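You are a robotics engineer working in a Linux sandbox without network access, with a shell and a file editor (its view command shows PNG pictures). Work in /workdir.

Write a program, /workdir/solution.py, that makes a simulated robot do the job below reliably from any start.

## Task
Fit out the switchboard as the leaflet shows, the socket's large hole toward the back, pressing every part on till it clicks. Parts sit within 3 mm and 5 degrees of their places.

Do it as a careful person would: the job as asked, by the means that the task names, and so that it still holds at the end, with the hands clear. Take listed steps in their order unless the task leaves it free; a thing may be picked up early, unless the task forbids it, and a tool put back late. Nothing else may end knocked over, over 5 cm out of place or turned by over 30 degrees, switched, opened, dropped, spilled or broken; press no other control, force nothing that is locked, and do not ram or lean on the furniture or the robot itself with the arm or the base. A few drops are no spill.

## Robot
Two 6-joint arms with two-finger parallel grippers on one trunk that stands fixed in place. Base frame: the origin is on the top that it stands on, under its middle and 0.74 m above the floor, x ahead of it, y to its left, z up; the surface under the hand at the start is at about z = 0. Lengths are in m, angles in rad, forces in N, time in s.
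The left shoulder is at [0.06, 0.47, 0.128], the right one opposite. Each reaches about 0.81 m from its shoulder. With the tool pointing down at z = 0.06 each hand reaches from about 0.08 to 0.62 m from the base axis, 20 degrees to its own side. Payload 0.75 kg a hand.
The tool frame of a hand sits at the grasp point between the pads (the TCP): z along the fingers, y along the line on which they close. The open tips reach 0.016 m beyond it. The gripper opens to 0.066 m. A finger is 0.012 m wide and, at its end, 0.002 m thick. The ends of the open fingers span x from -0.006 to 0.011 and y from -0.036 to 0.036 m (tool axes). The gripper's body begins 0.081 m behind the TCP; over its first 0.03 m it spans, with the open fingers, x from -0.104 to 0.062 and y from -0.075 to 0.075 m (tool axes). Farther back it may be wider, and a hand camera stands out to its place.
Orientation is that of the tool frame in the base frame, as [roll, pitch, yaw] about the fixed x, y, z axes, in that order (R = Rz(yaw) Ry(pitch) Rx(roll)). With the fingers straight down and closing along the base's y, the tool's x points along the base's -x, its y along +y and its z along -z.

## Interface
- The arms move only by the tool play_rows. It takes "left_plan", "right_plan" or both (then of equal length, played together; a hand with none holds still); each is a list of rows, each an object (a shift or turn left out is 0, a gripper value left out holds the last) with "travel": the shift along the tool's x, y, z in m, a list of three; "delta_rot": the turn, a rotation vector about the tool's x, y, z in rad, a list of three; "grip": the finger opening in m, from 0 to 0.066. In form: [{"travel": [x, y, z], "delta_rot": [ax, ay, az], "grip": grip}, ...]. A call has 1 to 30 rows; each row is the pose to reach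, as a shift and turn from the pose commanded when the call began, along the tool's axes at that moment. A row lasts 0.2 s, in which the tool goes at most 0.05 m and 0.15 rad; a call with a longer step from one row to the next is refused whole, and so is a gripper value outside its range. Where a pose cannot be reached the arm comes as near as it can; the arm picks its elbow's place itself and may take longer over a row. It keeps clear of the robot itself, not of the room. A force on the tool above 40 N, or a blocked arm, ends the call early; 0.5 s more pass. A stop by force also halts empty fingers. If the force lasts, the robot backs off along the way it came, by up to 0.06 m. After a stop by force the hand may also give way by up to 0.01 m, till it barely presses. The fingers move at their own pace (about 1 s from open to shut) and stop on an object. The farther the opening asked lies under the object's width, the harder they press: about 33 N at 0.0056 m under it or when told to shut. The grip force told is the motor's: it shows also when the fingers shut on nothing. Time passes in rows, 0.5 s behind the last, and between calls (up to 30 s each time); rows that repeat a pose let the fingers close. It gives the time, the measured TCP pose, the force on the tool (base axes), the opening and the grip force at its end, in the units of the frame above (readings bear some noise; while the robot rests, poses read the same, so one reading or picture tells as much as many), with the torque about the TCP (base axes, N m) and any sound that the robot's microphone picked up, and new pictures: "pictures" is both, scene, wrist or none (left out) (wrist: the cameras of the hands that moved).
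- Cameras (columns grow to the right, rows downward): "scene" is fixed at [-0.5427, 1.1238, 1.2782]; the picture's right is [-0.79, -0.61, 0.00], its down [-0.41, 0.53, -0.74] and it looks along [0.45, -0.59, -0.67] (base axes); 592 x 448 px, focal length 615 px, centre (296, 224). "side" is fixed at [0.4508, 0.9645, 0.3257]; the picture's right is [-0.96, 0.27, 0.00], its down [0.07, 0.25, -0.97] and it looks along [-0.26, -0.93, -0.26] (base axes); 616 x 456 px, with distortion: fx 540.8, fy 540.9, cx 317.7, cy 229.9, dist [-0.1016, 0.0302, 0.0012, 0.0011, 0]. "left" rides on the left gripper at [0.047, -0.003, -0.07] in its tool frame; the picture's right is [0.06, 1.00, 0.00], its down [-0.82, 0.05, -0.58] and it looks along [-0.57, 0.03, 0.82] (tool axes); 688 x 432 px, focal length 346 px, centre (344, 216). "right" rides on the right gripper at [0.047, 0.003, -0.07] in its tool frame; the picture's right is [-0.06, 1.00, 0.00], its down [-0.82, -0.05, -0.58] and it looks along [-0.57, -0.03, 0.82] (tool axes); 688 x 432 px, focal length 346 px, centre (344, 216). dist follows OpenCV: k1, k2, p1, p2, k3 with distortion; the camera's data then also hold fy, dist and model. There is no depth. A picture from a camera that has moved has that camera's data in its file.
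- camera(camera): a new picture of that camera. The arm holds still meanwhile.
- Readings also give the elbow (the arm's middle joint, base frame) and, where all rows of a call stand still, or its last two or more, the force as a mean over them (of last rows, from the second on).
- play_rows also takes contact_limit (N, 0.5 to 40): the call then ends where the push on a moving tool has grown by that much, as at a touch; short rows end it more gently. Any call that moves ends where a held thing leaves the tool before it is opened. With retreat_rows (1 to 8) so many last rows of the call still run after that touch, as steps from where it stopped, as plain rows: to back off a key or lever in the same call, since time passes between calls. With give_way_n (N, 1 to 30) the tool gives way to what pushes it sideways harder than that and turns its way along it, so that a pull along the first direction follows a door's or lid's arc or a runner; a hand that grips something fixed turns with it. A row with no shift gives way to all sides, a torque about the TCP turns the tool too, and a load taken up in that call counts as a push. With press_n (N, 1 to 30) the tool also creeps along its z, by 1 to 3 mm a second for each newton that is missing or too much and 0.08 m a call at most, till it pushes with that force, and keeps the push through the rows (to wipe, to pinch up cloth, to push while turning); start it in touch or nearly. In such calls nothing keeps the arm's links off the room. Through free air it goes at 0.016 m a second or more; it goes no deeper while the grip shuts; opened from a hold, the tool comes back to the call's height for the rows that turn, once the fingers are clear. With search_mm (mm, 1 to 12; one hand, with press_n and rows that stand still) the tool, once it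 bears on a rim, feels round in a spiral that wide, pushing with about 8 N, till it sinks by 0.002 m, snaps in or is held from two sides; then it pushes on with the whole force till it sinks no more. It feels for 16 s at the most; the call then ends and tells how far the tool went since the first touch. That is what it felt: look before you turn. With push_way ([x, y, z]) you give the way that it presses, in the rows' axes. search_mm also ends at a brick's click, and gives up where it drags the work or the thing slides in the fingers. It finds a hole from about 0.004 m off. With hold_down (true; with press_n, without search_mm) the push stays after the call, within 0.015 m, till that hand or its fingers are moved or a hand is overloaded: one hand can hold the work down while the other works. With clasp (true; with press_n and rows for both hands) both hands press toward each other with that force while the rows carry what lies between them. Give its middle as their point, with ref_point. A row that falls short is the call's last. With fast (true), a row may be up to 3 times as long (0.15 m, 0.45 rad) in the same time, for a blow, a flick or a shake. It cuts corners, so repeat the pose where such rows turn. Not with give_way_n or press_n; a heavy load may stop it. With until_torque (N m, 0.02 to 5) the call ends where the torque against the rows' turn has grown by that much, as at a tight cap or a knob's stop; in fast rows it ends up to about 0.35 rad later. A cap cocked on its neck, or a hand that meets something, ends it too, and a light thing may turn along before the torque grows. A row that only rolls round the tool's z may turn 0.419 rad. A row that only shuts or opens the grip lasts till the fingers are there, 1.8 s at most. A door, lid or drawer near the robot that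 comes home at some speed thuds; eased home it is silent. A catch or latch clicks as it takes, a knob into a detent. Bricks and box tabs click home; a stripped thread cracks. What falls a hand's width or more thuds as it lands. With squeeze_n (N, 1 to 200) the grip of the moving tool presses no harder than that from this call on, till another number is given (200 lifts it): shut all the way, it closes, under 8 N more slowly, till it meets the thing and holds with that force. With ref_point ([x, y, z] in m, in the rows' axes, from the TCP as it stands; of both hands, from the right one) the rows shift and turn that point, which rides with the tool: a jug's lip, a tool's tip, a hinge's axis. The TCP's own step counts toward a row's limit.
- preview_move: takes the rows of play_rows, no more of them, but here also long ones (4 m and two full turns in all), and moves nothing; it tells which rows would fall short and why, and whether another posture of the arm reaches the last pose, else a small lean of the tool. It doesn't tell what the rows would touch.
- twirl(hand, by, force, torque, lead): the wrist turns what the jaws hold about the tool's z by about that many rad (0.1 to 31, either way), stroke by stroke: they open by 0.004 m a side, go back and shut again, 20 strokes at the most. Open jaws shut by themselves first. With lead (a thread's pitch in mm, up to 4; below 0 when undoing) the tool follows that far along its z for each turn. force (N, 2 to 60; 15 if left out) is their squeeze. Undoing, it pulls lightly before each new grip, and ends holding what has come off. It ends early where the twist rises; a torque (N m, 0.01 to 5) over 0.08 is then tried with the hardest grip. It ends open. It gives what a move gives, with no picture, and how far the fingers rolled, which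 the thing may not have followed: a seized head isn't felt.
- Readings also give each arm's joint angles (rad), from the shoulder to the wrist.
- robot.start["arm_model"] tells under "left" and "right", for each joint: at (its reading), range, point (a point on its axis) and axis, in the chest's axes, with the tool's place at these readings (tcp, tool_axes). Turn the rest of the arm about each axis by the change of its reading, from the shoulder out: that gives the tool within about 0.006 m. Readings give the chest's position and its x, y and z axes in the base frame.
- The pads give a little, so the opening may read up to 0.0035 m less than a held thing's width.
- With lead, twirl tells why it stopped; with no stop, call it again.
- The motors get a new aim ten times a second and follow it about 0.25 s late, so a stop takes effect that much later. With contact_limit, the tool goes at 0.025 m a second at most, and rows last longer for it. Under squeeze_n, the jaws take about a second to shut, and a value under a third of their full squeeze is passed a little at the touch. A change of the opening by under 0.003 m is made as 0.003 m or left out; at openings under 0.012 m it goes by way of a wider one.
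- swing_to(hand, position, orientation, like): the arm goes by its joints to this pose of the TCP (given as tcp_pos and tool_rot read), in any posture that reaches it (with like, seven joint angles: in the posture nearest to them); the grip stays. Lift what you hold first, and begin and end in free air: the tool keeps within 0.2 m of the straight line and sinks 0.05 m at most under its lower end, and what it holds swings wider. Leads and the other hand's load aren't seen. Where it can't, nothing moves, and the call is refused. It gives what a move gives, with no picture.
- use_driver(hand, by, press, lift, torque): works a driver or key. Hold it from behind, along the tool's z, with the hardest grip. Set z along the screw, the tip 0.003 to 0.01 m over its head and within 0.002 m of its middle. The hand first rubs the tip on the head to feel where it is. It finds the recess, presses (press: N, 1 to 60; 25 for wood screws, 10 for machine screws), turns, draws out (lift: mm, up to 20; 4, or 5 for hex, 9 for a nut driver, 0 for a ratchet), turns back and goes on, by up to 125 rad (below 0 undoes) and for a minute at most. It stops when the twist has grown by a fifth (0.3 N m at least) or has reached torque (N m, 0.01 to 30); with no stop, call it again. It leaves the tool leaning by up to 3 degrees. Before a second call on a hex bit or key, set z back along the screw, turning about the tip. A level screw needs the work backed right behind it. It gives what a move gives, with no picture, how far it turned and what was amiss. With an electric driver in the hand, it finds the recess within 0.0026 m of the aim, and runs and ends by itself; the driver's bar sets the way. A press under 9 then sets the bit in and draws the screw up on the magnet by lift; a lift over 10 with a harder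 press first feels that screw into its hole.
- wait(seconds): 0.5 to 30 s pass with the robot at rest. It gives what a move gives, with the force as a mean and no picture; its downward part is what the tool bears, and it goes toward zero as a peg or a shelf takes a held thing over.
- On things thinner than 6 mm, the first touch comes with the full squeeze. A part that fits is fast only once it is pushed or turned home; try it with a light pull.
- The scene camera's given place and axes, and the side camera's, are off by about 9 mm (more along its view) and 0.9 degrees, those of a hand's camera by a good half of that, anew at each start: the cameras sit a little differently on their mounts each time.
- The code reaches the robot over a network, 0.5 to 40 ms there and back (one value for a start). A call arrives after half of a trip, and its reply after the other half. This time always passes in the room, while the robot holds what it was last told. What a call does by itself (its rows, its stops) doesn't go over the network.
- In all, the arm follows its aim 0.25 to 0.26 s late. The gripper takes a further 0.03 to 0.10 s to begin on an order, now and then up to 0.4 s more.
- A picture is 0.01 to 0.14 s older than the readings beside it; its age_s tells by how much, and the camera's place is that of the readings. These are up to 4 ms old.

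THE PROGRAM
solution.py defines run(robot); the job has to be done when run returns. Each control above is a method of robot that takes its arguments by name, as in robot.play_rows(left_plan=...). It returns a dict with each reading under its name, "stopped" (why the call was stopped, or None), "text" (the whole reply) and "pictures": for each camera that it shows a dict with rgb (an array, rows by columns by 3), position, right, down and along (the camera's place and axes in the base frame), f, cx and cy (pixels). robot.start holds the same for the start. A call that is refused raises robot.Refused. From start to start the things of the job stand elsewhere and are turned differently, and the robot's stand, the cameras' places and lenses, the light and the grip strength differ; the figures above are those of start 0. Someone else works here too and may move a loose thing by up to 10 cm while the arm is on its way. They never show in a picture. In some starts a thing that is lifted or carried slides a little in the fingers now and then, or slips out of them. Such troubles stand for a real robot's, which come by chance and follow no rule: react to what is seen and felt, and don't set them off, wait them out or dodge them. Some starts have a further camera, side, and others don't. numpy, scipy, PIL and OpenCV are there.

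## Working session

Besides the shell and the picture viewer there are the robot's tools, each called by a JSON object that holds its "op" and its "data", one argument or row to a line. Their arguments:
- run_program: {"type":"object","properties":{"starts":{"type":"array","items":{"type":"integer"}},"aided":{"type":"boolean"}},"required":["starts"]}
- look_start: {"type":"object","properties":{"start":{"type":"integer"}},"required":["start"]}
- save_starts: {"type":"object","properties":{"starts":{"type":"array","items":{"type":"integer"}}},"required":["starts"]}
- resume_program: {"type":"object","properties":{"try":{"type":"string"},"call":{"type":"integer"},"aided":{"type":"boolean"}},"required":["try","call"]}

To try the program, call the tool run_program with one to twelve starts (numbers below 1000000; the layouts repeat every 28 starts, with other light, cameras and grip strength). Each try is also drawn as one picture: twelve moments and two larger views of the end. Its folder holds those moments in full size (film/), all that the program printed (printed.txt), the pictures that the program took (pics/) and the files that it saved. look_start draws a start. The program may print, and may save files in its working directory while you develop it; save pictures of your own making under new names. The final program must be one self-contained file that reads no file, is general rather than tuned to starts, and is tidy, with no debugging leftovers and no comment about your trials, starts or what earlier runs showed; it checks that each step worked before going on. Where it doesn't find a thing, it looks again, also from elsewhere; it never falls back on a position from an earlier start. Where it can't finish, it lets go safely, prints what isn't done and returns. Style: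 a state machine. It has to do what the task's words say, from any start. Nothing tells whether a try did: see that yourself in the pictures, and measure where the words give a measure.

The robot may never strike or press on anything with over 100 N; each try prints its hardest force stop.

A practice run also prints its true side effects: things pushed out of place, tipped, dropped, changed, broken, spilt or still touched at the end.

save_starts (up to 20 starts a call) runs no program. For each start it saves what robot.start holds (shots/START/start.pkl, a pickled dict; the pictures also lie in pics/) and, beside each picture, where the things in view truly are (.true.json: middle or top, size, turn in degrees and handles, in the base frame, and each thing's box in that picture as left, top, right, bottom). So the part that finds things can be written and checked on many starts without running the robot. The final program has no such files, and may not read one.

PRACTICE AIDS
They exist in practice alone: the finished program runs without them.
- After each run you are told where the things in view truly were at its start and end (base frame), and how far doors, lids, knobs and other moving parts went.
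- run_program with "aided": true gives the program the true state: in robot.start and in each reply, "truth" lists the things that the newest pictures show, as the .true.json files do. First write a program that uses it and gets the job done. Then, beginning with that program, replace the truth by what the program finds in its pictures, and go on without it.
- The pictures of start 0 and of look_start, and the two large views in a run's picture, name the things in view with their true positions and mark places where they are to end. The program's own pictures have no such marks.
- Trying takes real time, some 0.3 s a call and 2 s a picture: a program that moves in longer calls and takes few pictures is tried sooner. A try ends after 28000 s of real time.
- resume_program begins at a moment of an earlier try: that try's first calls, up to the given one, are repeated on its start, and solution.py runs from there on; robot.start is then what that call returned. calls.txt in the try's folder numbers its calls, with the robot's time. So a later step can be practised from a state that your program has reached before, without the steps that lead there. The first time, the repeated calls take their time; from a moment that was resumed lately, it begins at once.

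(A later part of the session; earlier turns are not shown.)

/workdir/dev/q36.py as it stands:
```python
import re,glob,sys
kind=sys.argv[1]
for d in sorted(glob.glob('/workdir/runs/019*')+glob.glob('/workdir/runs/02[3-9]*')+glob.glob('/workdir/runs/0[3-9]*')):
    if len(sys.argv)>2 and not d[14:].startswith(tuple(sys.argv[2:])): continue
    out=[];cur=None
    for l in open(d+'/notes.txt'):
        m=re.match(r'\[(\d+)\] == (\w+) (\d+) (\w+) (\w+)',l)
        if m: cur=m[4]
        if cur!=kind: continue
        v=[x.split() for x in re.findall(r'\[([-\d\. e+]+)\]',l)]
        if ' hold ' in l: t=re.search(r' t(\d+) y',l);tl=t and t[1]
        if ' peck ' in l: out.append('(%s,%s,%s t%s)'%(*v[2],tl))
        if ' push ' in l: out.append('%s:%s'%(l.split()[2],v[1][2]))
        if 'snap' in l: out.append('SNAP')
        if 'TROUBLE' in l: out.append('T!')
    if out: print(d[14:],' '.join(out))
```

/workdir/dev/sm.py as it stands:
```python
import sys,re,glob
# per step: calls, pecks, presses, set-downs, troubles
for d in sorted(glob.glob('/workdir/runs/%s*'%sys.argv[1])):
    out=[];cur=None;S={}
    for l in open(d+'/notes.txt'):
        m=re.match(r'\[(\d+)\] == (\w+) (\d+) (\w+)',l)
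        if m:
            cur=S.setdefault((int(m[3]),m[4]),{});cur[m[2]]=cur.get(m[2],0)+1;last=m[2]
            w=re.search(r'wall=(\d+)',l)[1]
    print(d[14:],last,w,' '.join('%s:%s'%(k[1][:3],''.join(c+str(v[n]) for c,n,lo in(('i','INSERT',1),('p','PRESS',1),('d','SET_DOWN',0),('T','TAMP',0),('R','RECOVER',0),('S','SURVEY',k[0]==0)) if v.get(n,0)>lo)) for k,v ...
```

{"op": "run_program", "data": {
  "starts": [4,21,14,19,12,15,13,25,27,10],
  "aided": true
}}

```text
start 4: the program ran to its end; ended at 947 s after 576 calls; force stops 0; side effects: none; picture: runs/024_start4/film.png
truly, at the start (base frame, m): switchboard box middle [0.293, 0.007, 0.019], turned -90.0 degrees; red main switch middle [0.253, 0.331, 0.02], turned -90.0 degrees; black fuse base middle [0.253, -0.239, 0.019], turned -90.0 degrees; orange neon indicator middle [0.253, 0.203, 0.02], turned -90.0 degrees; white switch module middle [0.253, -0.137, 0.02], turned -90.0 degrees; grey fan regulator middle [0.251, -0.325, 0.024], turned -123.0 degrees; three pin socket module middle [0.253, 0.267, 0.019], turned -90.0 degrees; white switch module middle [0.24, 0.377, 0.017], turned -167.0 degrees; white switch module middle [0.348, 0.155, 0.02], turned -90.0 degrees; white switch module middle [0.348, -0.141, 0.02], turned -90.0 degrees; green bell push middle [0.253, -0.188, 0.021], turned -90.0 degrees; china fuse carrier middle [0.348, 0.252, 0.014], turned 25.0 degrees; black regulator knob middle [0.115, -0.36, 0.008], turned 172.0 degrees; gold cover frame middle [0.363, 0.407, 0.009], turned 105.0 degrees; gold cover frame middle [0.35, -0.283, 0.011], turned -90.0 degrees; right module board middle [0.303, -0.253, 0.003], turned -90.0 degrees
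truly, at the end (base frame, m): switchboard box middle [0.293, 0.007, 0.019], turned -90.0 degrees; red main switch middle [0.331, 0.063, 0.037], turned -90.0 degrees; black fuse base middle [0.331, 0.041, 0.036], turned 90.0 degrees; orange neon indicator middle [0.331, 0.018, 0.038], turned 90.0 degrees; white switch module middle [0.255, -0.027, 0.037], turned -90.0 degrees; grey fan regulator middle [0.331, -0.038, 0.041], turned 90.0 degrees; three pin socket module middle [0.255, 0.052, 0.036], turned -90.0 degrees; white switch module middle [0.255, 0.018, 0.037], turned 90.0 degrees; white switch module middle [0.255, -0.004, 0.037], turned -90.0 degrees; white switch module middle [0.331, -0.004, 0.037], turned -90.0 degrees; green bell push middle [0.255, -0.049, 0.038], turned -90.0 degrees; china fuse carrier middle [0.331, 0.041, 0.051], turned 90.0 degrees; black regulator knob middle [0.331, -0.038, 0.056], turned -66.0 degrees; gold cover frame middle [0.255, 0.007, 0.043], turned 90.0 degrees; gold cover frame middle [0.331, 0.007, 0.043], turned 90.0 degrees; left module board middle [0.311, 0.26, 0.003], turned -90.0 degrees
step 12: the fingers do not get down beside the carrier
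the switchboard is fitted out

start 21: the program ran to its end; ended at 1388 s after 803 calls; force stops 0; side effects: none; picture: runs/024_start21/film.png
truly, at the start (base frame, m): switchboard box middle [0.293, 0.007, 0.019], turned -90.0 degrees; red main switch middle [0.23, 0.333, 0.017], turned 128.0 degrees; black fuse base middle [0.253, -0.239, 0.019], turned -90.0 degrees; orange neon indicator middle [0.253, 0.203, 0.02], turned -90.0 degrees; white switch module middle [0.253, -0.137, 0.02], turned -90.0 degrees; grey fan regulator middle [0.181, -0.405, 0.018], turned -97.0 degrees; three pin socket module middle [0.253, 0.267, 0.019], turned -90.0 degrees; white switch module middle [0.203, 0.399, 0.013], turned -160.0 degrees; white switch module middle [0.348, 0.155, 0.02], turned -90.0 degrees; white switch module middle [0.395, -0.188, 0.015], turned -23.0 degrees; green bell push middle [0.253, -0.188, 0.021], turned -90.0 degrees; china fuse carrier middle [0.302, 0.417, 0.011], turned 64.0 degrees; black regulator knob middle [0.298, -0.395, 0.012], turned -109.0 degrees; gold cover frame middle [0.35, 0.297, 0.011], turned -90.0 degrees; gold cover frame middle [0.393, -0.312, 0.01], turned -179.0 degrees; right module board middle [0.303, -0.253, 0.003], turned -90.0 degrees
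truly, at the end (base frame, m): switchboard box middle [0.293, 0.007, 0.019], turned -90.0 degrees; red main switch middle [0.331, 0.063, 0.038], turned -90.0 degrees; black fuse base middle [0.331, 0.041, 0.036], turned 90.0 degrees; orange neon indicator middle [0.331, 0.018, 0.037], turned 90.0 degrees; white switch module middle [0.331, -0.004, 0.037], turned 90.0 degrees; grey fan regulator middle [0.331, -0.038, 0.041], turned 90.0 degrees; three pin socket module middle [0.255, 0.052, 0.036], turned -90.0 degrees; white switch module middle [0.255, 0.018, 0.037], turned 90.0 degrees; white switch module middle [0.255, -0.004, 0.037], turned -90.0 degrees; white switch module middle [0.255, -0.027, 0.037], turned -90.0 degrees; green bell push middle [0.255, -0.049, 0.039], turned -90.0 degrees; china fuse carrier middle [0.332, 0.041, 0.051], turned -90.0 degrees; black regulator knob middle [0.331, -0.038, 0.056], turned -138.0 degrees; gold cover frame middle [0.255, 0.007, 0.043], turned -90.0 degrees; gold cover frame middle [0.331, 0.007, 0.043], turned -90.0 degrees; left module board middle [0.306, 0.27, 0.003], turned -91.0 degrees
step 1: the left arm was stopped
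step 1: the left arm was stopped
the switchboard is fitted out

start 14: the program ran to its end; ended at 1038 s after 646 calls; force stops 0; side effects: none; picture: runs/024_start14/film.png
truly, at the start (base frame, m): switchboard box middle [0.293, 0.007, 0.019], turned -90.0 degrees; red main switch middle [0.253, 0.331, 0.02], turned -90.0 degrees; black fuse base middle [0.359, -0.288, 0.019], turned 1.0 degrees; orange neon indicator middle [0.253, 0.203, 0.02], turned -90.0 degrees; white switch module middle [0.253, -0.137, 0.02], turned -90.0 degrees; grey fan regulator middle [0.221, -0.343, 0.024], turned -134.0 degrees; three pin socket module middle [0.253, 0.267, 0.019], turned -90.0 degrees; white switch module middle [0.24, 0.408, 0.016], turned 71.0 degrees; white switch module middle [0.348, 0.155, 0.02], turned -90.0 degrees; white switch module middle [0.397, -0.145, 0.015], turned -22.0 degrees; green bell push middle [0.253, -0.188, 0.021], turned -90.0 degrees; china fuse carrier middle [0.253, 0.153, 0.017], turned -90.0 degrees; black regulator knob middle [0.187, -0.41, 0.008], turned 157.0 degrees; gold cover frame middle [0.35, 0.297, 0.011], turned -90.0 degrees; gold cover frame middle [0.357, -0.402, 0.009], turned -28.0 degrees; right module board middle [0.303, -0.253, 0.003], turned -90.0 degrees
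truly, at the end (base frame, m): switchboard box middle [0.293, 0.007, 0.019], turned -90.0 degrees; red main switch middle [0.331, 0.063, 0.037], turned -90.0 degrees; black fuse base middle [0.331, 0.041, 0.036], turned -90.0 degrees; orange neon indicator middle [0.331, 0.018, 0.037], turned 90.0 degrees; white switch module middle [0.331, -0.004, 0.037], turned 90.0 degrees; grey fan regulator middle [0.331, -0.038, 0.041], turned 90.0 degrees; three pin socket module middle [0.255, 0.052, 0.036], turned -90.0 degrees; white switch module middle [0.255, 0.018, 0.037], turned 90.0 degrees; white switch module middle [0.255, -0.004, 0.038], turned -90.0 degrees; white switch module middle [0.255, -0.027, 0.037], turned 90.0 degrees; green bell push middle [0.255, -0.049, 0.038], turned -90.0 degrees; china fuse carrier middle [0.331, 0.041, 0.052], turned 90.0 degrees; black regulator knob middle [0.331, -0.038, 0.056], turned 30.0 degrees; gold cover frame middle [0.255, 0.007, 0.043], turned -90.0 degrees; gold cover frame middle [0.331, 0.007, 0.043], turned -90.0 degrees; left module board middle [0.303, 0.267, 0.003], turned -90.0 degrees
the switchboard is fitted out

start 19: the program ran to its end; ended at 1065 s after 633 calls; force stops 0; side effects: none; picture: runs/024_start19/film.png
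truly, at the start (base frame, m): switchboard box middle [0.293, 0.007, 0.019], turned -90.0 degrees; red main switch middle [0.313, 0.417, 0.014], turned 123.0 degrees; black fuse base middle [0.253, -0.239, 0.019], turned -90.0 degrees; orange neon indicator middle [0.253, 0.203, 0.02], turned -90.0 degrees; white switch module middle [0.253, -0.137, 0.02], turned -90.0 degrees; grey fan regulator middle [0.262, -0.346, 0.024], turned 78.0 degrees; three pin socket module middle [0.253, 0.267, 0.019], turned -90.0 degrees; white switch module middle [0.236, 0.393, 0.017], turned 1.0 degrees; white switch module middle [0.348, 0.155, 0.02], turned -90.0 degrees; white switch module middle [0.395, -0.175, 0.014], turned 0.0 degrees; green bell push middle [0.253, -0.188, 0.021], turned -90.0 degrees; china fuse carrier middle [0.253, 0.153, 0.017], turned -90.0 degrees; black regulator knob middle [0.153, -0.312, 0.008], turned -134.0 degrees; gold cover frame middle [0.35, 0.297, 0.011], turned -90.0 degrees; gold cover frame middle [0.39, -0.339, 0.01], turned -80.0 degrees; right module board middle [0.303, -0.253, 0.003], turned -90.0 degrees
truly, at the end (base frame, m): switchboard box middle [0.293, 0.007, 0.019], turned -90.0 degrees; red main switch middle [0.331, 0.063, 0.037], turned 90.0 degrees; black fuse base middle [0.331, 0.041, 0.036], turned 90.0 degrees; orange neon indicator middle [0.331, 0.018, 0.037], turned 90.0 degrees; white switch module middle [0.331, -0.004, 0.037], turned 90.0 degrees; grey fan regulator middle [0.331, -0.038, 0.041], turned -90.0 degrees; three pin socket module middle [0.255, 0.052, 0.036], turned -90.0 degrees; white switch module middle [0.255, -0.004, 0.037], turned 90.0 degrees; white switch module middle [0.255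, 0.018, 0.037], turned -90.0 degrees; white switch module middle [0.255, -0.027, 0.037], turned -90.0 degrees; green bell push middle [0.255, -0.049, 0.038], turned -90.0 degrees; china fuse carrier middle [0.332, 0.041, 0.051], turned 90.0 degrees; black regulator knob middle [0.331, -0.038, 0.056], turned 2.0 degrees; gold cover frame middle [0.255, 0.007, 0.043], turned -90.0 degrees; gold cover frame middle [0.331, 0.007, 0.043], turned -90.0 degrees; left module board middle [0.303, 0.267, 0.003], turned -90.0 degrees
step 7: the switch does not lie as it seemed to
step 8: the switch is not where it was seen
the switchboard is fitted out

start 12: the program ran to its end; ended at 971 s after 566 calls; force stops 0; side effects: none; picture: runs/024_start12/film.png
truly, at the start (base frame, m): switchboard box middle [0.293, -0.093, 0.019], turned -90.0 degrees; red main switch middle [0.253, 0.231, 0.02], turned -90.0 degrees; black fuse base middle [0.286, -0.339, 0.019], turned -171.0 degrees; orange neon indicator middle [0.253, 0.103, 0.02], turned -90.0 degrees; white switch module middle [0.208, -0.346, 0.015], turned -148.0 degrees; grey fan regulator middle [0.198, -0.424, 0.021], turned -32.0 degrees; three pin socket module middle [0.253, 0.167, 0.019], turned -90.0 degrees; white switch module middle [0.253, 0.283, 0.02], turned -90.0 degrees; white switch module middle [0.348, 0.055, 0.02], turned -90.0 degrees; white switch module middle [0.348, -0.241, 0.02], turned -90.0 degrees; green bell push middle [0.253, -0.288, 0.021], turned -90.0 degrees; china fuse carrier middle [0.253, 0.053, 0.017], turned -90.0 degrees; black regulator knob middle [0.298, -0.497, 0.011], turned 4.0 degrees; gold cover frame middle [0.35, 0.197, 0.011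], turned -90.0 degrees; gold cover frame middle [0.35, -0.383, 0.011], turned -90.0 degrees; right module board middle [0.303, -0.353, 0.003], turned -90.0 degrees
truly, at the end (base frame, m): switchboard box middle [0.293, -0.093, 0.019], turned -90.0 degrees; red main switch middle [0.331, -0.037, 0.037], turned 90.0 degrees; black fuse base middle [0.331, -0.059, 0.036], turned -90.0 degrees; orange neon indicator middle [0.331, -0.082, 0.037], turned -90.0 degrees; white switch module middle [0.255, -0.127, 0.037], turned -90.0 degrees; grey fan regulator middle [0.331, -0.138, 0.041], turned 90.0 degrees; three pin socket module middle [0.255, -0.048, 0.036], turned -90.0 degrees; white switch module middle [0.255, -0.082, 0.037], turned 90.0 degrees; white switch module middle [0.255, -0.104, 0.037], turned 90.0 degrees; white switch module middle [0.331, -0.104, 0.037], turned -90.0 degrees; green bell push middle [0.255, -0.149, 0.038], turned -90.0 degrees; china fuse carrier middle [0.332, -0.059, 0.051], turned -90.0 degrees; black regulator knob middle [0.331, -0.138, 0.056], turned 96.0 degrees; gold cover frame middle [0.255, -0.093, 0.043], turned 90.0 degrees; gold cover frame middle [0.331, -0.093, 0.043], turned -90.0 degrees; right module board middle [0.303, -0.353, 0.003], turned -90.0 degrees
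the switchboard is fitted out

start 15: the program ran to its end; ended at 1053 s after 625 calls; force stops 0; side effects: none; picture: runs/024_start15/film.png
truly, at the start (base frame, m): switchboard box middle [0.243, 0.007, 0.019], turned -90.0 degrees; red main switch middle [0.175, 0.334, 0.017], turned 19.0 degrees; black fuse base middle [0.203, -0.239, 0.019], turned -90.0 degrees; orange neon indicator middle [0.203, 0.203, 0.02], turned -90.0 degrees; white switch module middle [0.203, -0.137, 0.02], turned -90.0 degrees; grey fan regulator middle [0.174, -0.384, 0.024], turned 73.0 degrees; three pin socket module middle [0.203, 0.267, 0.019], turned -90.0 degrees; white switch module middle [0.222, 0.417, 0.013], turned 71.0 degrees; white switch module middle [0.298, 0.155, 0.02], turned -90.0 degrees; white switch module middle [0.298, -0.141, 0.02], turned -90.0 degrees; green bell push middle [0.279, -0.307, 0.017], turned -24.0 degrees; china fuse carrier middle [0.203, 0.153, 0.017], turned -90.0 degrees; black regulator knob middle [0.113, -0.271, 0.008], turned 157.0 degrees; gold cover frame middle [0.314, 0.414, 0.009], turned 98.0 degrees; gold cover frame middle [0.309, -0.402, 0.008], turned 7.0 degrees; switchboard leaflet middle [0.492, 0.073, 0.133], turned -92.0 degrees
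truly, at the end (base frame, m): switchboard box middle [0.243, 0.007, 0.019], turned -90.0 degrees; red main switch middle [0.281, 0.063, 0.037], turned 90.0 degrees; black fuse base middle [0.281, 0.041, 0.036], turned 90.0 degrees; orange neon indicator middle [0.281, 0.018, 0.037], turned -90.0 degrees; white switch module middle [0.281, -0.004, 0.037], turned -90.0 degrees; grey fan regulator middle [0.281, -0.038, 0.041], turned -90.0 degrees; three pin socket module middle [0.205, 0.052, 0.036], turned -90.0 degrees; white switch module middle [0.205, 0.018, 0.037], turned 90.0 degrees; white switch module middle [0.205, -0.004, 0.037], turned -90.0 degrees; white switch module middle [0.205, -0.027, 0.038], turned -90.0 degrees; green bell push middle [0.205, -0.049, 0.038], turned -90.0 degrees; china fuse carrier middle [0.281, 0.041, 0.051], turned -90.0 degrees; black regulator knob middle [0.281, -0.038, 0.056], turned 11.0 degrees; gold cover frame middle [0.205, 0.007, 0.043], turned 90.0 degrees; gold cover frame middle [0.281, 0.007, 0.043], turned 90.0 degrees; left module board middle [0.253, 0.267, 0.003], turned -90.0 degrees
step 1: the main does not lie as it seemed to
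step 1: the main is not where it was seen
the switchboard is fitted out

start 13: the program ran to its end; ended at 1101 s after 647 calls; force stops 0; side effects: none; picture: runs/024_start13/film.png
truly, at the start (base frame, m): switchboard box middle [0.292, -0.044, 0.019], turned -90.0 degrees; red main switch middle [0.309, 0.365, 0.015], turned 125.0 degrees; black fuse base middle [0.254, -0.291, 0.019], turned -90.0 degrees; orange neon indicator middle [0.251, 0.151, 0.02], turned -90.0 degrees; white switch module middle [0.253, -0.189, 0.02], turned -90.0 degrees; grey fan regulator middle [0.272, -0.437, 0.024], turned -144.0 degrees; three pin socket module middle [0.251, 0.215, 0.019], turned -90.0 degrees; white switch module middle [0.219, 0.298, 0.017], turned -136.0 degrees; white switch module middle [0.346, 0.104, 0.02], turned -90.0 degrees; white switch module middle [0.348, -0.192, 0.02], turned -90.0 degrees; green bell push middle [0.254, -0.24, 0.021], turned -90.0 degrees; china fuse carrier middle [0.251, 0.101, 0.017], turned -90.0 degrees; black regulator knob middle [0.137, -0.331, 0.008], turned 169.0 degrees; gold cover frame middle [0.347, 0.246, 0.011], turned -90.0 degrees; gold cover frame middle [0.372, -0.398, 0.01], turned 84.0 degrees; right module board middle [0.304, -0.304, 0.003], turned -90.0 degrees
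truly, at the end (base frame, m): switchboard box middle [0.292, -0.044, 0.019], turned -90.0 degrees; red main switch middle [0.33, 0.012, 0.037], turned 90.0 degrees; black fuse base middle [0.33, -0.01, 0.036], turned -90.0 degrees; orange neon indicator middle [0.33, -0.033, 0.037], turned 90.0 degrees; white switch module middle [0.255, -0.078, 0.037], turned -90.0 degrees; grey fan regulator middle [0.33, -0.089, 0.041], turned -90.0 degrees; three pin socket module middle [0.254, 0.001, 0.036], turned -90.0 degrees; white switch module middle [0.254, -0.033, 0.037], turned -90.0 degrees; white switch module middle [0.254, -0.055, 0.038], turned 91.0 degrees; white switch module middle [0.33, -0.055, 0.038], turned -90.0 degrees; green bell push middle [0.255, -0.1, 0.038], turned -90.0 degrees; china fuse carrier middle [0.33, -0.01, 0.051], turned 90.0 degrees; black regulator knob middle [0.33, -0.089, 0.056], turned 23.0 degrees; gold cover frame middle [0.254, -0.044, 0.043], turned -90.0 degrees; gold cover frame middle [0.33, -0.044, 0.043], turned 90.0 degrees; right module board middle [0.304, -0.304, 0.003], turned -90.0 degrees
step 1: the views of the box do not agree
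step 1: the left arm does not reach there
step 1: the left arm does not reach there
the switchboard is fitted out

start 25: the program ran to its end; ended at 1041 s after 629 calls; force stops 0; side effects: none; picture: runs/024_start25/film.png
truly, at the start (base frame, m): switchboard box middle [0.293, 0.007, 0.019], turned -90.0 degrees; red main switch middle [0.253, 0.331, 0.02], turned -90.0 degrees; black fuse base middle [0.253, -0.239, 0.019], turned -90.0 degrees; orange neon indicator middle [0.253, 0.203, 0.02], turned -90.0 degrees; white switch module middle [0.367, -0.277, 0.017], turned -111.0 degrees; grey fan regulator middle [0.108, -0.263, 0.018], turned -46.0 degrees; three pin socket module middle [0.253, 0.267, 0.019], turned -90.0 degrees; white switch module middle [0.231, 0.413, 0.015], turned 57.0 degrees; white switch module middle [0.348, 0.155, 0.02], turned -90.0 degrees; white switch module middle [0.395, -0.152, 0.015], turned 8.0 degrees; green bell push middle [0.253, -0.188, 0.021], turned -90.0 degrees; china fuse carrier middle [0.253, 0.153, 0.017], turned -90.0 degrees; black regulator knob middle [0.18, -0.337, 0.008], turned -121.0 degrees; gold cover frame middle [0.378, 0.387, 0.01], turned -132.0 degrees; gold cover frame middle [0.331, -0.394, 0.01], turned -81.0 degrees; left module board middle [0.303, 0.267, 0.003], turned -90.0 degrees
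truly, at the end (base frame, m): switchboard box middle [0.293, 0.007, 0.019], turned -90.0 degrees; red main switch middle [0.331, 0.063, 0.037], turned -90.0 degrees; black fuse base middle [0.331, 0.041, 0.036], turned 90.0 degrees; orange neon indicator middle [0.331, 0.018, 0.037], turned 90.0 degrees; white switch module middle [0.255, -0.027, 0.037], turned 90.0 degrees; grey fan regulator middle [0.331, -0.038, 0.041], turned 90.0 degrees; three pin socket module middle [0.255, 0.052, 0.036], turned -90.0 degrees; white switch module middle [0.255, 0.018, 0.037], turned 90.0 degrees; white switch module middle [0.255, -0.004, 0.037], turned -90.0 degrees; white switch module middle [0.331, -0.004, 0.037], turned -90.0 degrees; green bell push middle [0.255, -0.049, 0.038], turned -90.0 degrees; china fuse carrier middle [0.331, 0.041, 0.051], turned 90.0 degrees; black regulator knob middle [0.331, -0.038, 0.056], turned 21.0 degrees; gold cover frame middle [0.255, 0.007, 0.043], turned 90.0 degrees; gold cover frame middle [0.331, 0.007, 0.043], turned 90.0 degrees; left module board middle [0.303, 0.267, 0.003], turned -90.0 degrees
the switchboard is fitted out

start 27: the program ran to its end; ended at 974 s after 596 calls; force stops 0; side effects: none; picture: runs/024_start27/film.png
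truly, at the start (base frame, m): switchboard box middle [0.293, 0.007, 0.019], turned -90.0 degrees; red main switch middle [0.253, 0.331, 0.02], turned -90.0 degrees; black fuse base middle [0.38, -0.247, 0.019], turned -10.0 degrees; orange neon indicator middle [0.253, 0.203, 0.02], turned -90.0 degrees; white switch module middle [0.253, -0.137, 0.02], turned -90.0 degrees; grey fan regulator middle [0.154, -0.308, 0.018], turned -37.0 degrees; three pin socket module middle [0.253, 0.267, 0.019], turned -90.0 degrees; white switch module middle [0.241, 0.417, 0.014], turned 90.0 degrees; white switch module middle [0.348, 0.155, 0.02], turned -90.0 degrees; white switch module middle [0.348, -0.141, 0.02], turned -90.0 degrees; green bell push middle [0.253, -0.188, 0.021], turned -90.0 degrees; china fuse carrier middle [0.253, 0.153, 0.017], turned -90.0 degrees; black regulator knob middle [0.168, -0.392, 0.008], turned 109.0 degrees; gold cover frame middle [0.35, 0.297, 0.011], turned -90.0 degrees; gold cover frame middle [0.371, -0.345, 0.011], turned 1.0 degrees; right module board middle [0.303, -0.253, 0.003], turned -90.0 degrees
truly, at the end (base frame, m): switchboard box middle [0.293, 0.007, 0.019], turned -90.0 degrees; red main switch middle [0.331, 0.064, 0.037], turned -90.0 degrees; black fuse base middle [0.331, 0.041, 0.036], turned -90.0 degrees; orange neon indicator middle [0.331, 0.018, 0.038], turned 90.0 degrees; white switch module middle [0.331, -0.004, 0.037], turned 90.0 degrees; grey fan regulator middle [0.331, -0.038, 0.041], turned 90.0 degrees; three pin socket module middle [0.255, 0.052, 0.036], turned -90.0 degrees; white switch module middle [0.255, 0.018, 0.038], turned 90.0 degrees; white switch module middle [0.255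, -0.004, 0.037], turned -90.0 degrees; white switch module middle [0.255, -0.027, 0.037], turned -90.0 degrees; green bell push middle [0.255, -0.049, 0.038], turned -90.0 degrees; china fuse carrier middle [0.332, 0.041, 0.051], turned -90.0 degrees; black regulator knob middle [0.331, -0.038, 0.056], turned -98.0 degrees; gold cover frame middle [0.255, 0.007, 0.043], turned -90.0 degrees; gold cover frame middle [0.331, 0.007, 0.043], turned 90.0 degrees; left module board middle [0.303, 0.267, 0.003], turned -90.0 degrees
step 4: the fingers did not close on the switch as they should
step 4: the switch is not where it was seen
the switchboard is fitted out

start 10: the program ran to its end; ended at 1430 s after 888 calls; force stops 0; side effects: none; picture: runs/024_start10/film.png
truly, at the start (base frame, m): switchboard box middle [0.293, 0.007, 0.019], turned -90.0 degrees; red main switch middle [0.231, 0.331, 0.017], turned -60.0 degrees; black fuse base middle [0.384, -0.203, 0.019], turned 171.0 degrees; orange neon indicator middle [0.253, 0.203, 0.02], turned -90.0 degrees; white switch module middle [0.253, -0.137, 0.02], turned -90.0 degrees; grey fan regulator middle [0.191, -0.411, 0.018], turned -135.0 degrees; three pin socket module middle [0.253, 0.267, 0.019], turned -90.0 degrees; white switch module middle [0.282, 0.391, 0.017], turned -86.0 degrees; white switch module middle [0.348, 0.155, 0.02], turned -90.0 degrees; white switch module middle [0.4, -0.146, 0.015], turned -34.0 degrees; green bell push middle [0.253, -0.188, 0.021], turned -90.0 degrees; china fuse carrier middle [0.253, 0.153, 0.017], turned -90.0 degrees; black regulator knob middle [0.133, -0.302, 0.008], turned 34.0 degrees; gold cover frame middle [0.35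, 0.297, 0.011], turned -90.0 degrees; gold cover frame middle [0.338, -0.389, 0.01], turned -92.0 degrees; right module board middle [0.303, -0.253, 0.003], turned -90.0 degrees
truly, at the end (base frame, m): switchboard box middle [0.293, 0.007, 0.019], turned -90.0 degrees; red main switch middle [0.331, 0.063, 0.037], turned -90.0 degrees; black fuse base middle [0.331, 0.041, 0.036], turned -90.0 degrees; orange neon indicator middle [0.331, 0.018, 0.037], turned -90.0 degrees; white switch module middle [0.331, -0.004, 0.037], turned 90.0 degrees; grey fan regulator middle [0.331, -0.038, 0.041], turned 90.0 degrees; three pin socket module middle [0.255, 0.052, 0.036], turned -90.0 degrees; white switch module middle [0.255, 0.018, 0.037], turned 90.0 degrees; white switch module middle [0.255, -0.004, 0.037], turned -90.0 degrees; white switch module middle [0.255, -0.027, 0.037], turned -90.0 degrees; green bell push middle [0.255, -0.049, 0.038], turned -90.0 degrees; china fuse carrier middle [0.331, 0.041, 0.051], turned 90.0 degrees; black regulator knob middle [0.331, -0.038, 0.056], turned -129.0 degrees; gold cover frame middle [0.255, 0.007, 0.043], turned -90.0 degrees; gold cover frame middle [0.331, 0.007, 0.043], turned 90.0 degrees; left module board middle [0.303, 0.267, 0.003], turned -90.0 degrees
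step 1: the main does not lie as it seemed to
step 1: the main is not where it was seen
step 2: the right arm was stopped
step 7: the switch does not enter
the switchboard is fitted out
```

```bash
cd /workdir/dev; cp -r src src_024; python3 sm.py 024; python3 q30.py 024; for k in carrier knob frame; do python3 q36.py $k 024 | cut -c1-260; done
```

```text
024_start10 FINISH 1729 mai:d2R2 bas:R1 neo:i2 swi: reg: soc:i6 swi:i11d2R1 swi: swi:i2d2 bel: kno: car: fra: fra:i2
024_start12 FINISH 1167 mai:i2 bas: neo: swi: reg:d1 soc: swi: swi:d1 swi:d1 bel: kno: car: fra: fra:
024_start13 FINISH 1291 mai:d1R3 bas: neo: swi: reg: soc:i4 swi:d1 swi: swi: bel: kno: car: fra:T1 fra:
024_start14 FINISH 1295 mai: bas: neo:i2 swi: reg: soc: swi:d2 swi: swi:i3d1 bel: kno: car: fra:i2 fra:i2
024_start15 FINISH 1272 mai:d2R2 bas: neo: swi: reg: soc: swi:d2 swi: swi: bel:d1 kno: car: fra: fra:
024_start19 FINISH 1305 mai:d1 bas: neo: swi: reg: soc: swi:d2R1 swi:R1 swi:d2 bel: kno: car: fra:T1 fra:
024_start21 FINISH 1671 mai:i2d4R2 bas: neo:i3 swi: reg:d1 soc: swi:d2 swi: swi:d2 bel:i4 kno: car:d2 fra:T1 fra:
024_start25 FINISH 1240 mai:i2 bas: neo: swi:d1 reg: soc: swi:d2 swi: swi:d1 bel: kno: car: fra:i2 fra:i2
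024_start27 FINISH 1128 mai: bas: neo: swi:R2 reg: soc: swi:d2 swi: swi: bel: kno:i3 car: fra: fra:
024_start4 FINISH 1116 mai: bas: neo: swi: reg: soc: swi:d1 swi: swi: bel:i2 kno: car:d1R1 fra: fra:
024 first left 31 enter 0.61 firstpeck 20 0.75 fail z [13.07 14.9  18.54] fail xy [0.97 0.63] ok xy [-0.03 -0.19]
024 neigh left 41 enter 0.71 firstpeck 29 0.90 fail z [13.12 14.85 16.37] fail xy [2.38 1.28] ok xy [ 0.28 -0.03]
024 neigh right 59 enter 0.88 firstpeck 52 0.92 fail z [13.94 14.3  14.5 ] fail xy [0.99 0.06] ok xy [ 0.25 -0.04]
edges Counter({(1, np.True_): 80, (5, np.False_): 1})
024_start10 (-0.,0.1,5.2 t1) 0:5.2 4:3.3 4:3.2 SNAP 8:-0.5
024_start12 (-0.3,0.5,5.3 t0) 0:4.3 4:3.6 SNAP 8:-0.2
024_start13 (0.7,0.5,4.8 t0) 0:4.1 4:3.5 SNAP 8:-0.1
024_start14 (0.1,-0.2,6.4 t1) 0:5.2 4:3.5 SNAP 4:0.7
024_start15 (0.,0.3,5.3 t0) 0:5.1 4:2.8 4:2.7 SNAP 8:-0.6
024_start19 (-0.2,0.6,5.5 t0) 0:5. 4:3.7 8:2.6 SNAP 12:-0.6
024_start21 (0.1,0.3,6.3 t0) 0:6. 4:4.5 SNAP 8:-0.2
024_start25 (0.1,0.9,6.7 t0) 0:6.7 4:6.6 8:6.5 SNAP 12:0.
024_start27 (0.2,0.3,6.2 t0) 0:5.9 4:3.8 4:3.6 SNAP 8:-0.2
024_start4 T! (-0.2,0.6,5.6 t0) 0:5.5 4:5.5 8:5.4 SNAP 12:-0.6
024_start10 (0.5,0.1,1.3 t0) 0:0.1 4:-0.1 8:-0.1 12:-0.1 SNAP 16:-1.3
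024_start12 (0.3,0.,2.5 t1) 0:-0.3 0:-0.4 4:-0.5 8:-0.6 12:-0.6 SNAP 16:-1.4
024_start13 (-0.4,0.2,3.6 t0) 0:0.3 0:0.2 4:0.1 8:0. 12:-0.2 SNAP 16:-1.4
024_start14 (0.3,0.2,2.6 t1) 0:1. 0:0.7 4:-0.3 8:-0.5 12:-0.6 16:-0.6 20:-0.7 SNAP 24:-2.
024_start15 (0.2,0.1,2.1 t1) 0:-0.2 0:-0.2 4:-0.3 8:-0.5 12:-0.7 SNAP 16:-1.7
024_start19 (0.4,0.,1.1 t0) 0:-0.4 0:-0.5 4:-0.7 8:-0.7 12:-0.7 SNAP 16:-1.6
024_start21 (0.2,-0.2,1.9 t1) 0:-0.5 0:-0.5 4:-0.6 8:-0.7 12:-0.8 SNAP 16:-1.7
024_start25 (-0.2,0.5,4.7 t1) 0:-0.1 0:-0.1 4:-0.3 8:-0.5 SNAP 12:-1.4
024_start27 (-0.1,0.4,7.5 t1) (-0.4,0.4,6.6 t1) (0.1,-0.,2.6 t1) 0:0.5 0:0.5 4:0.3 8:0.2 12:0.2 SNAP 16:-0.6
024_start4 (0.3,-0.2,3. t1) 0:0.4 0:0.4 4:0.1 8:0.1 12:0. 16:-0.1 SNAP 20:-0.7
024_start10 (1.,0.3,5. t1) 0:1.2 0:1.2 4:1. 8:0.7 12:0.5 16:0.3 SNAP 20:-0.6 (0.5,0.2,7.4 t0) (0.,-0.5,6.4 t1) 0:3.6 0:3.6 4:-1. 4:-1.1 8:-1.2 12:-1.3 16:-1.4 20:-1.4 24:-1.5 SNAP 28:-2.3
024_start12 (-0.7,-0.5,4.1 t0) 0:0.5 0:0.4 4:0.3 8:0.3 12:0.3 16:0.3 20:0.2 SNAP 24:-0.6 (-1.,-0.1,0.8 t0) 0:-0.3 4:-0.5 8:-0.5 12:-0.6 16:-0.8 20:-0.8 24:-0.5 SNAP 28:-1.4
024_start13 (0.,-0.1,4.1 t0) 0:0.5 0:0.4 4:0.2 8:0.1 12:0. 16:-0.1 20:-0.5 24:-0.5 28:-0.5 0:1.1 4:1. 8:1. 12:0.9 16:0.8 SNAP 20:-0.2 (0.8,-0.4,2.2 t0) 0:-0.7 0:-0.7 4:-0.9 8:-0.9 12:-1.1 16:-1.1 SNAP 20:-1.9
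024_start14 (0.1,-0.7,8.9 t1) (0.4,0.4,6.6 t2) 0:3.9 0:2.3 0:2.2 4:0.4 4:0.4 8:0.2 12:0.1 16:-0.1 SNAP 20:-1.1 (-0.3,-0.2,7. t0) (0.8,-0.7,4.3 t1) 0:0.1 0:0. 4:-1. 8:-1.2 12:-1.3 16:-1.4 20:-1.5 SNAP 24:-2.4
024_start15 (-0.5,-0.4,4. t0) 0:0.5 0:0.5 4:0.3 8:0.2 12:0.1 16:-0.1 20:-0.2 SNAP 24:-1.1 (0.4,-0.6,5.4 t0) 0:1.3 0:-0.1 4:-0.2 8:-0.5 12:-0.6 16:-0.6 SNAP 20:-1.7
024_start19 (0.7,0.1,5.6 t0) 0:1.4 0:1.1 4:0.8 8:0.8 12:0.8 16:0.9 20:0.8 24:0.8 28:0.8 0:2. 4:1.9 8:1.9 12:1.9 16:1.7 SNAP 20:0.9 (1.3,0.2,4.7 t0) 0:-0.3 0:-0.4 4:-0.5 8:-0.5 12:-0.7 16:-0.7 20:-0.8 SNAP 24:-1.8
024_start21 (0.6,-0.1,5.9 t1) 0:4. 0:3.8 4:0.4 4:0.3 8:0. 12:-0.2 16:-0.2 20:-0.3 24:-1. 28:-1. 0:1.5 4:1.5 8:1.4 12:1.3 16:1.2 SNAP 20:0.3 (0.9,-0.4,5.9 t0) 0:1.1 0:-0.2 4:-0.4 8:-0.4 12:-0.4 16:-0.5 SNAP 20:-1.3
024_start25 (-2.5,1.5,10.2 t1) (0.3,0.7,4.9 t1) 0:1.4 0:1.3 4:0.4 8:0.4 12:0.3 16:0.1 SNAP 20:-0.5 (-0.2,0.5,6.9 t0) (0.3,0.1,4.1 t1) 0:-0.4 0:-0.5 4:-0.7 8:-0.7 12:-0.8 16:-0.8 20:-0.9 SNAP 24:-1.9
024_start27 (-0.8,-0.2,4.5 t0) 0:0.5 0:0.4 4:0.4 8:0.3 12:0.3 16:0.2 20:0.1 SNAP 24:-0.7 (1.3,-0.1,4.5 t0) 0:0.6 0:-0.3 4:-0.5 8:-0.6 12:-0.7 16:-0.8 20:-0.8 24:-1. SNAP 28:-2.
024_start4 (1.3,-0.2,2.6 t0) 0:0.9 0:0.8 4:0.6 8:0.6 12:0.4 16:0.3 20:0. SNAP 24:-0.8 (1.,-0.3,5.4 t1) 0:1. 0:-0.1 4:-0.3 8:-0.6 12:-0.8 16:-0.9 SNAP 20:-1.8
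```

```bash
cd /workdir/runs; grep -h -B7 -A1 "STOP" 024_start21/notes.txt 024_start10/notes.txt | grep -v "^left\|^right" | cut -c1-250; grep -v find_box 024_start13/notes.txt | sed -n 1,75p | cut -c1-190
```

```text
[88]    second look [-1.3 -0.5  0.5 -1.4  1.9 -0.1] 0.95
[91]    at grasp [ 0.6  0.1 -0.6  0.1 -0.3  0.1] 59.0
[92]    width 43.7 45.0
[93] == CARRY 0 main left t=214 wall=257
[94]    hold [ 0.5 -0.  -1.3  0.   0.  -0.1] 0.96 | true main [-7.1  4.  -1.3] t84 y31
[94] == SET_DOWN 0 main left t=0 wall=258
[96]    heard thud
[96]    STOP stopped in row 18 (left hand): the held thing left the tool; the commanded pose is now the measured one t: 225.8
--
[106] == CHOOSE 0 main left t=0 wall=292
[106] == INSPECT 0 main left t=0 wall=292
[109]    examine main t146 6854 0.66; main t42 9891 0.63; main t76 30808 0.95; main t75 17828 0.55;
[109]    close main [45.6 54.2 21.6] tilt 76 share 0.45 met 0.95 | true main [-7.6  5.8  0.4] t75 y-100
[109]    plan cost 53.9 (here 12.2, direct inf)
[109] == PICK 0 main left t=0 wall=307
[112]    second look [-0.4  1.4  0.1 -0.3  0.8 -0. ] 0.90
[116]    STOP None t: 279.8
--
[158]    examine neon t84 35199 0.62; base t84 49132 0.73; base t0 127670 0.89;
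[158]    close base [ 389.3 -201.    17.8] tilt 0 share 0.83 met 0.89 | true base [-5.3 -2.   1.2] t0 y171
[158]    plan cost 4.3 (here 0.6, direct 4.3)
[158] == PICK 1 base right t=0 wall=397
[160]    second look [-0.5 -0.4  0.4  0.1 -0.1 -0.1] 0.86
[163]    at grasp [ 0.7  0.4  0.2  0.1 -0.1 -0.2] 59.0
[164]    width 44.2 45.0
[165]    STOP stopped in row 5 (right hand): the held thing left the tool; the commanded pose is now the measured one t: 355.2
[0] == CALIBRATE 0 main left t=0 wall=0
[6]    mount [ 53.5  -7.8 -68.3] 0.8868369803793169
[12]    mount [ 40.3  -1.8 -69.2] 0.9769290264506121
[17]    box [282.2 -37.1  29.3]
[19]    box [283.6 -39.3  34.8]
[21]    box [287.6 -42.6  39.1]
[23]    box [286.9 -36.5  32. ]
[25]    box [288.4 -37.5  32.2]
[27]    box [287.7 -36.   30.5]
[32]    box [292.5 -44.5  33.2]
[34]    box [289.7 -44.   32.9]
[36]    box [290.  -45.7  31.6]
[38]    box [292.2 -43.8  33.4]
[40]    box [293.4 -41.6  33. ]
[42]    box [292.5 -38.7  33.2]
[42]    errors [[ 22.1  -3.1 -10.8 -41.9 -18.8  27.5  -0.    3.4   5.2]
 [  9.2   3.  -12.8 -10.8  26.3  90.   -0.2   1.5   2. ]] 3.964260922141224
[42] TROUBLE the views of the box do not agree
[42] == RECOVER 0 main right t=0 wall=101
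[44] == CALIBRATE 0 main right t=107 wall=103
[49]    mount [ 53.5  -7.8 -68.3] 0.8859232674274761
[56]    mount [ 40.3  -1.8 -69.2] 0.9800050081084184
[61]    box [283.6 -35.3  29.5]
[63]    box [283.6 -39.3  34.9]
[65]    box [287.6 -42.6  38.6]
[67]    box [287.2 -36.6  32.1]
[69]    box [288.1 -37.2  31.9]
[71]    box [287.5 -35.9  30.2]
[76]    box [292.8 -44.3  33.1]
[78]    box [289.8 -44.   33. ]
[80]    box [290.3 -45.5  31.8]
[82]    box [292.1 -44.1  33.3]
[84]    box [293.  -41.6  33.2]
[86]    box [292.6 -38.7  33.2]
[86]    errors [[ 22.7  -0.9  -8.6 -43.8 -22.8  31.5  -0.1   2.1   3.3]
 [ 11.7   2.2 -10.7 -10.   27.4  94.9  -0.2   1.3   2.2]] 2.117319307483177
[86] == SURVEY 0 main right t=0 wall=216
[111]    sheet [480. -50.] 10.0 0.47185624
[111]    loose frame(371,-399 t4 0.64) frame(354,243 t1 0.57) socket(254,212 t0 0.72) regulator(269,-438 t0 0.89) switch(222,296 t84 0.73) base(256,-299 t95 0.65) switch(349,101 t5 0.84) swi
[111] == CHOOSE 0 main left t=0 wall=280
[111] == INSPECT 0 main left t=0 wall=280
[113]    examine main t84 13936 0.75; main t73 23913 0.82;
[113]    close main [315.3 365.3  14. ] tilt 73 share 0.25 met 0.82 | true main [-6.3 -0.3  1. ] t84 y125
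[113]    plan cost 12.7 (here 6.1, direct 12.7)
[113] == PICK 0 main left t=0 wall=294
[116]    second look [ -3.7  -1.9  -0.9 -14.2   8.8  -2.6] 0.91
[116] TROUBLE the left arm does not reach there
[116] == RECOVER 0 main left t=0 wall=303
[118] == CHOOSE 0 main left t=285 wall=305
[118] == INSPECT 0 main left t=285 wall=305
[121]    examine main t84 23092 0.79; main t72 31293 0.82;
[121]    close main [315.8 365.3  13.7] tilt 72 share 0.35 met 0.82 | true main [-6.8 -0.3  1.3] t84 y125
[121]    plan cost 17.4 (here 10.8, direct 17.4)
[121] == PICK 0 main left t=0 wall=311
[124]    second look [ -4.2  -1.8  -0.3 -15.1   9.4  -3.2] 0.92
[124] TROUBLE the left arm does not reach there
[124] == RECOVER 0 main left t=0 wall=317
[126] == CHOOSE 0 main left t=303 wall=319
[126] == INSPECT 0 main left t=303 wall=319
[129]    examine main t84 20771 0.72; main t73 31742 0.76;
[129]    close main [315.8 364.8  13.7] tilt 73 share 0.35 met 0.76 | true main [-6.8  0.2  1.3] t84 y125
[129]    plan cost 19.8 (here 1.7, direct inf)
[129] == PICK 0 main left t=0 wall=334
[131]    second look [-0.9 -0.1 -2.2 -3.4  3.9 -1. ] 0.79
[134]    at grasp [-0.4  0.3 -1.2 -0.   0.1 -0. ] 59.0
[135]    width 44.699999999999996 45.0
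[136] == CARRY 0 main left t=328 wall=347
[137]    hold [ 1.6  0.2 -1.7  0.1 -0.  -0.1] 0.83 | true main [-5.4  0.7  0.4] t85 y125
[137] == SET_DOWN 0 main left t=0 wall=348
[139]    hold [-0.1  0.1 -0.1  4.   1.6  1.3] 0.93 | true main [-5.8  0.9 -0.2] t7 y-94
[141]    put down [ 2.3 -0.9  1.4 -0.1 -0.4  0. ] [-6.6  2.1  9.1]
[145] == INSPECT 0 main left t=342 wall=366
[148]    examine main t0 63902 0.94;
[148]    close main [387.8 412.9  12.8] tilt 0 share 0.82 met 0.94 | true main [-5.8  2.1  1.2] t0 y-90
[148]    plan cost 3.2 (here 0.5, direct 3.2)
```

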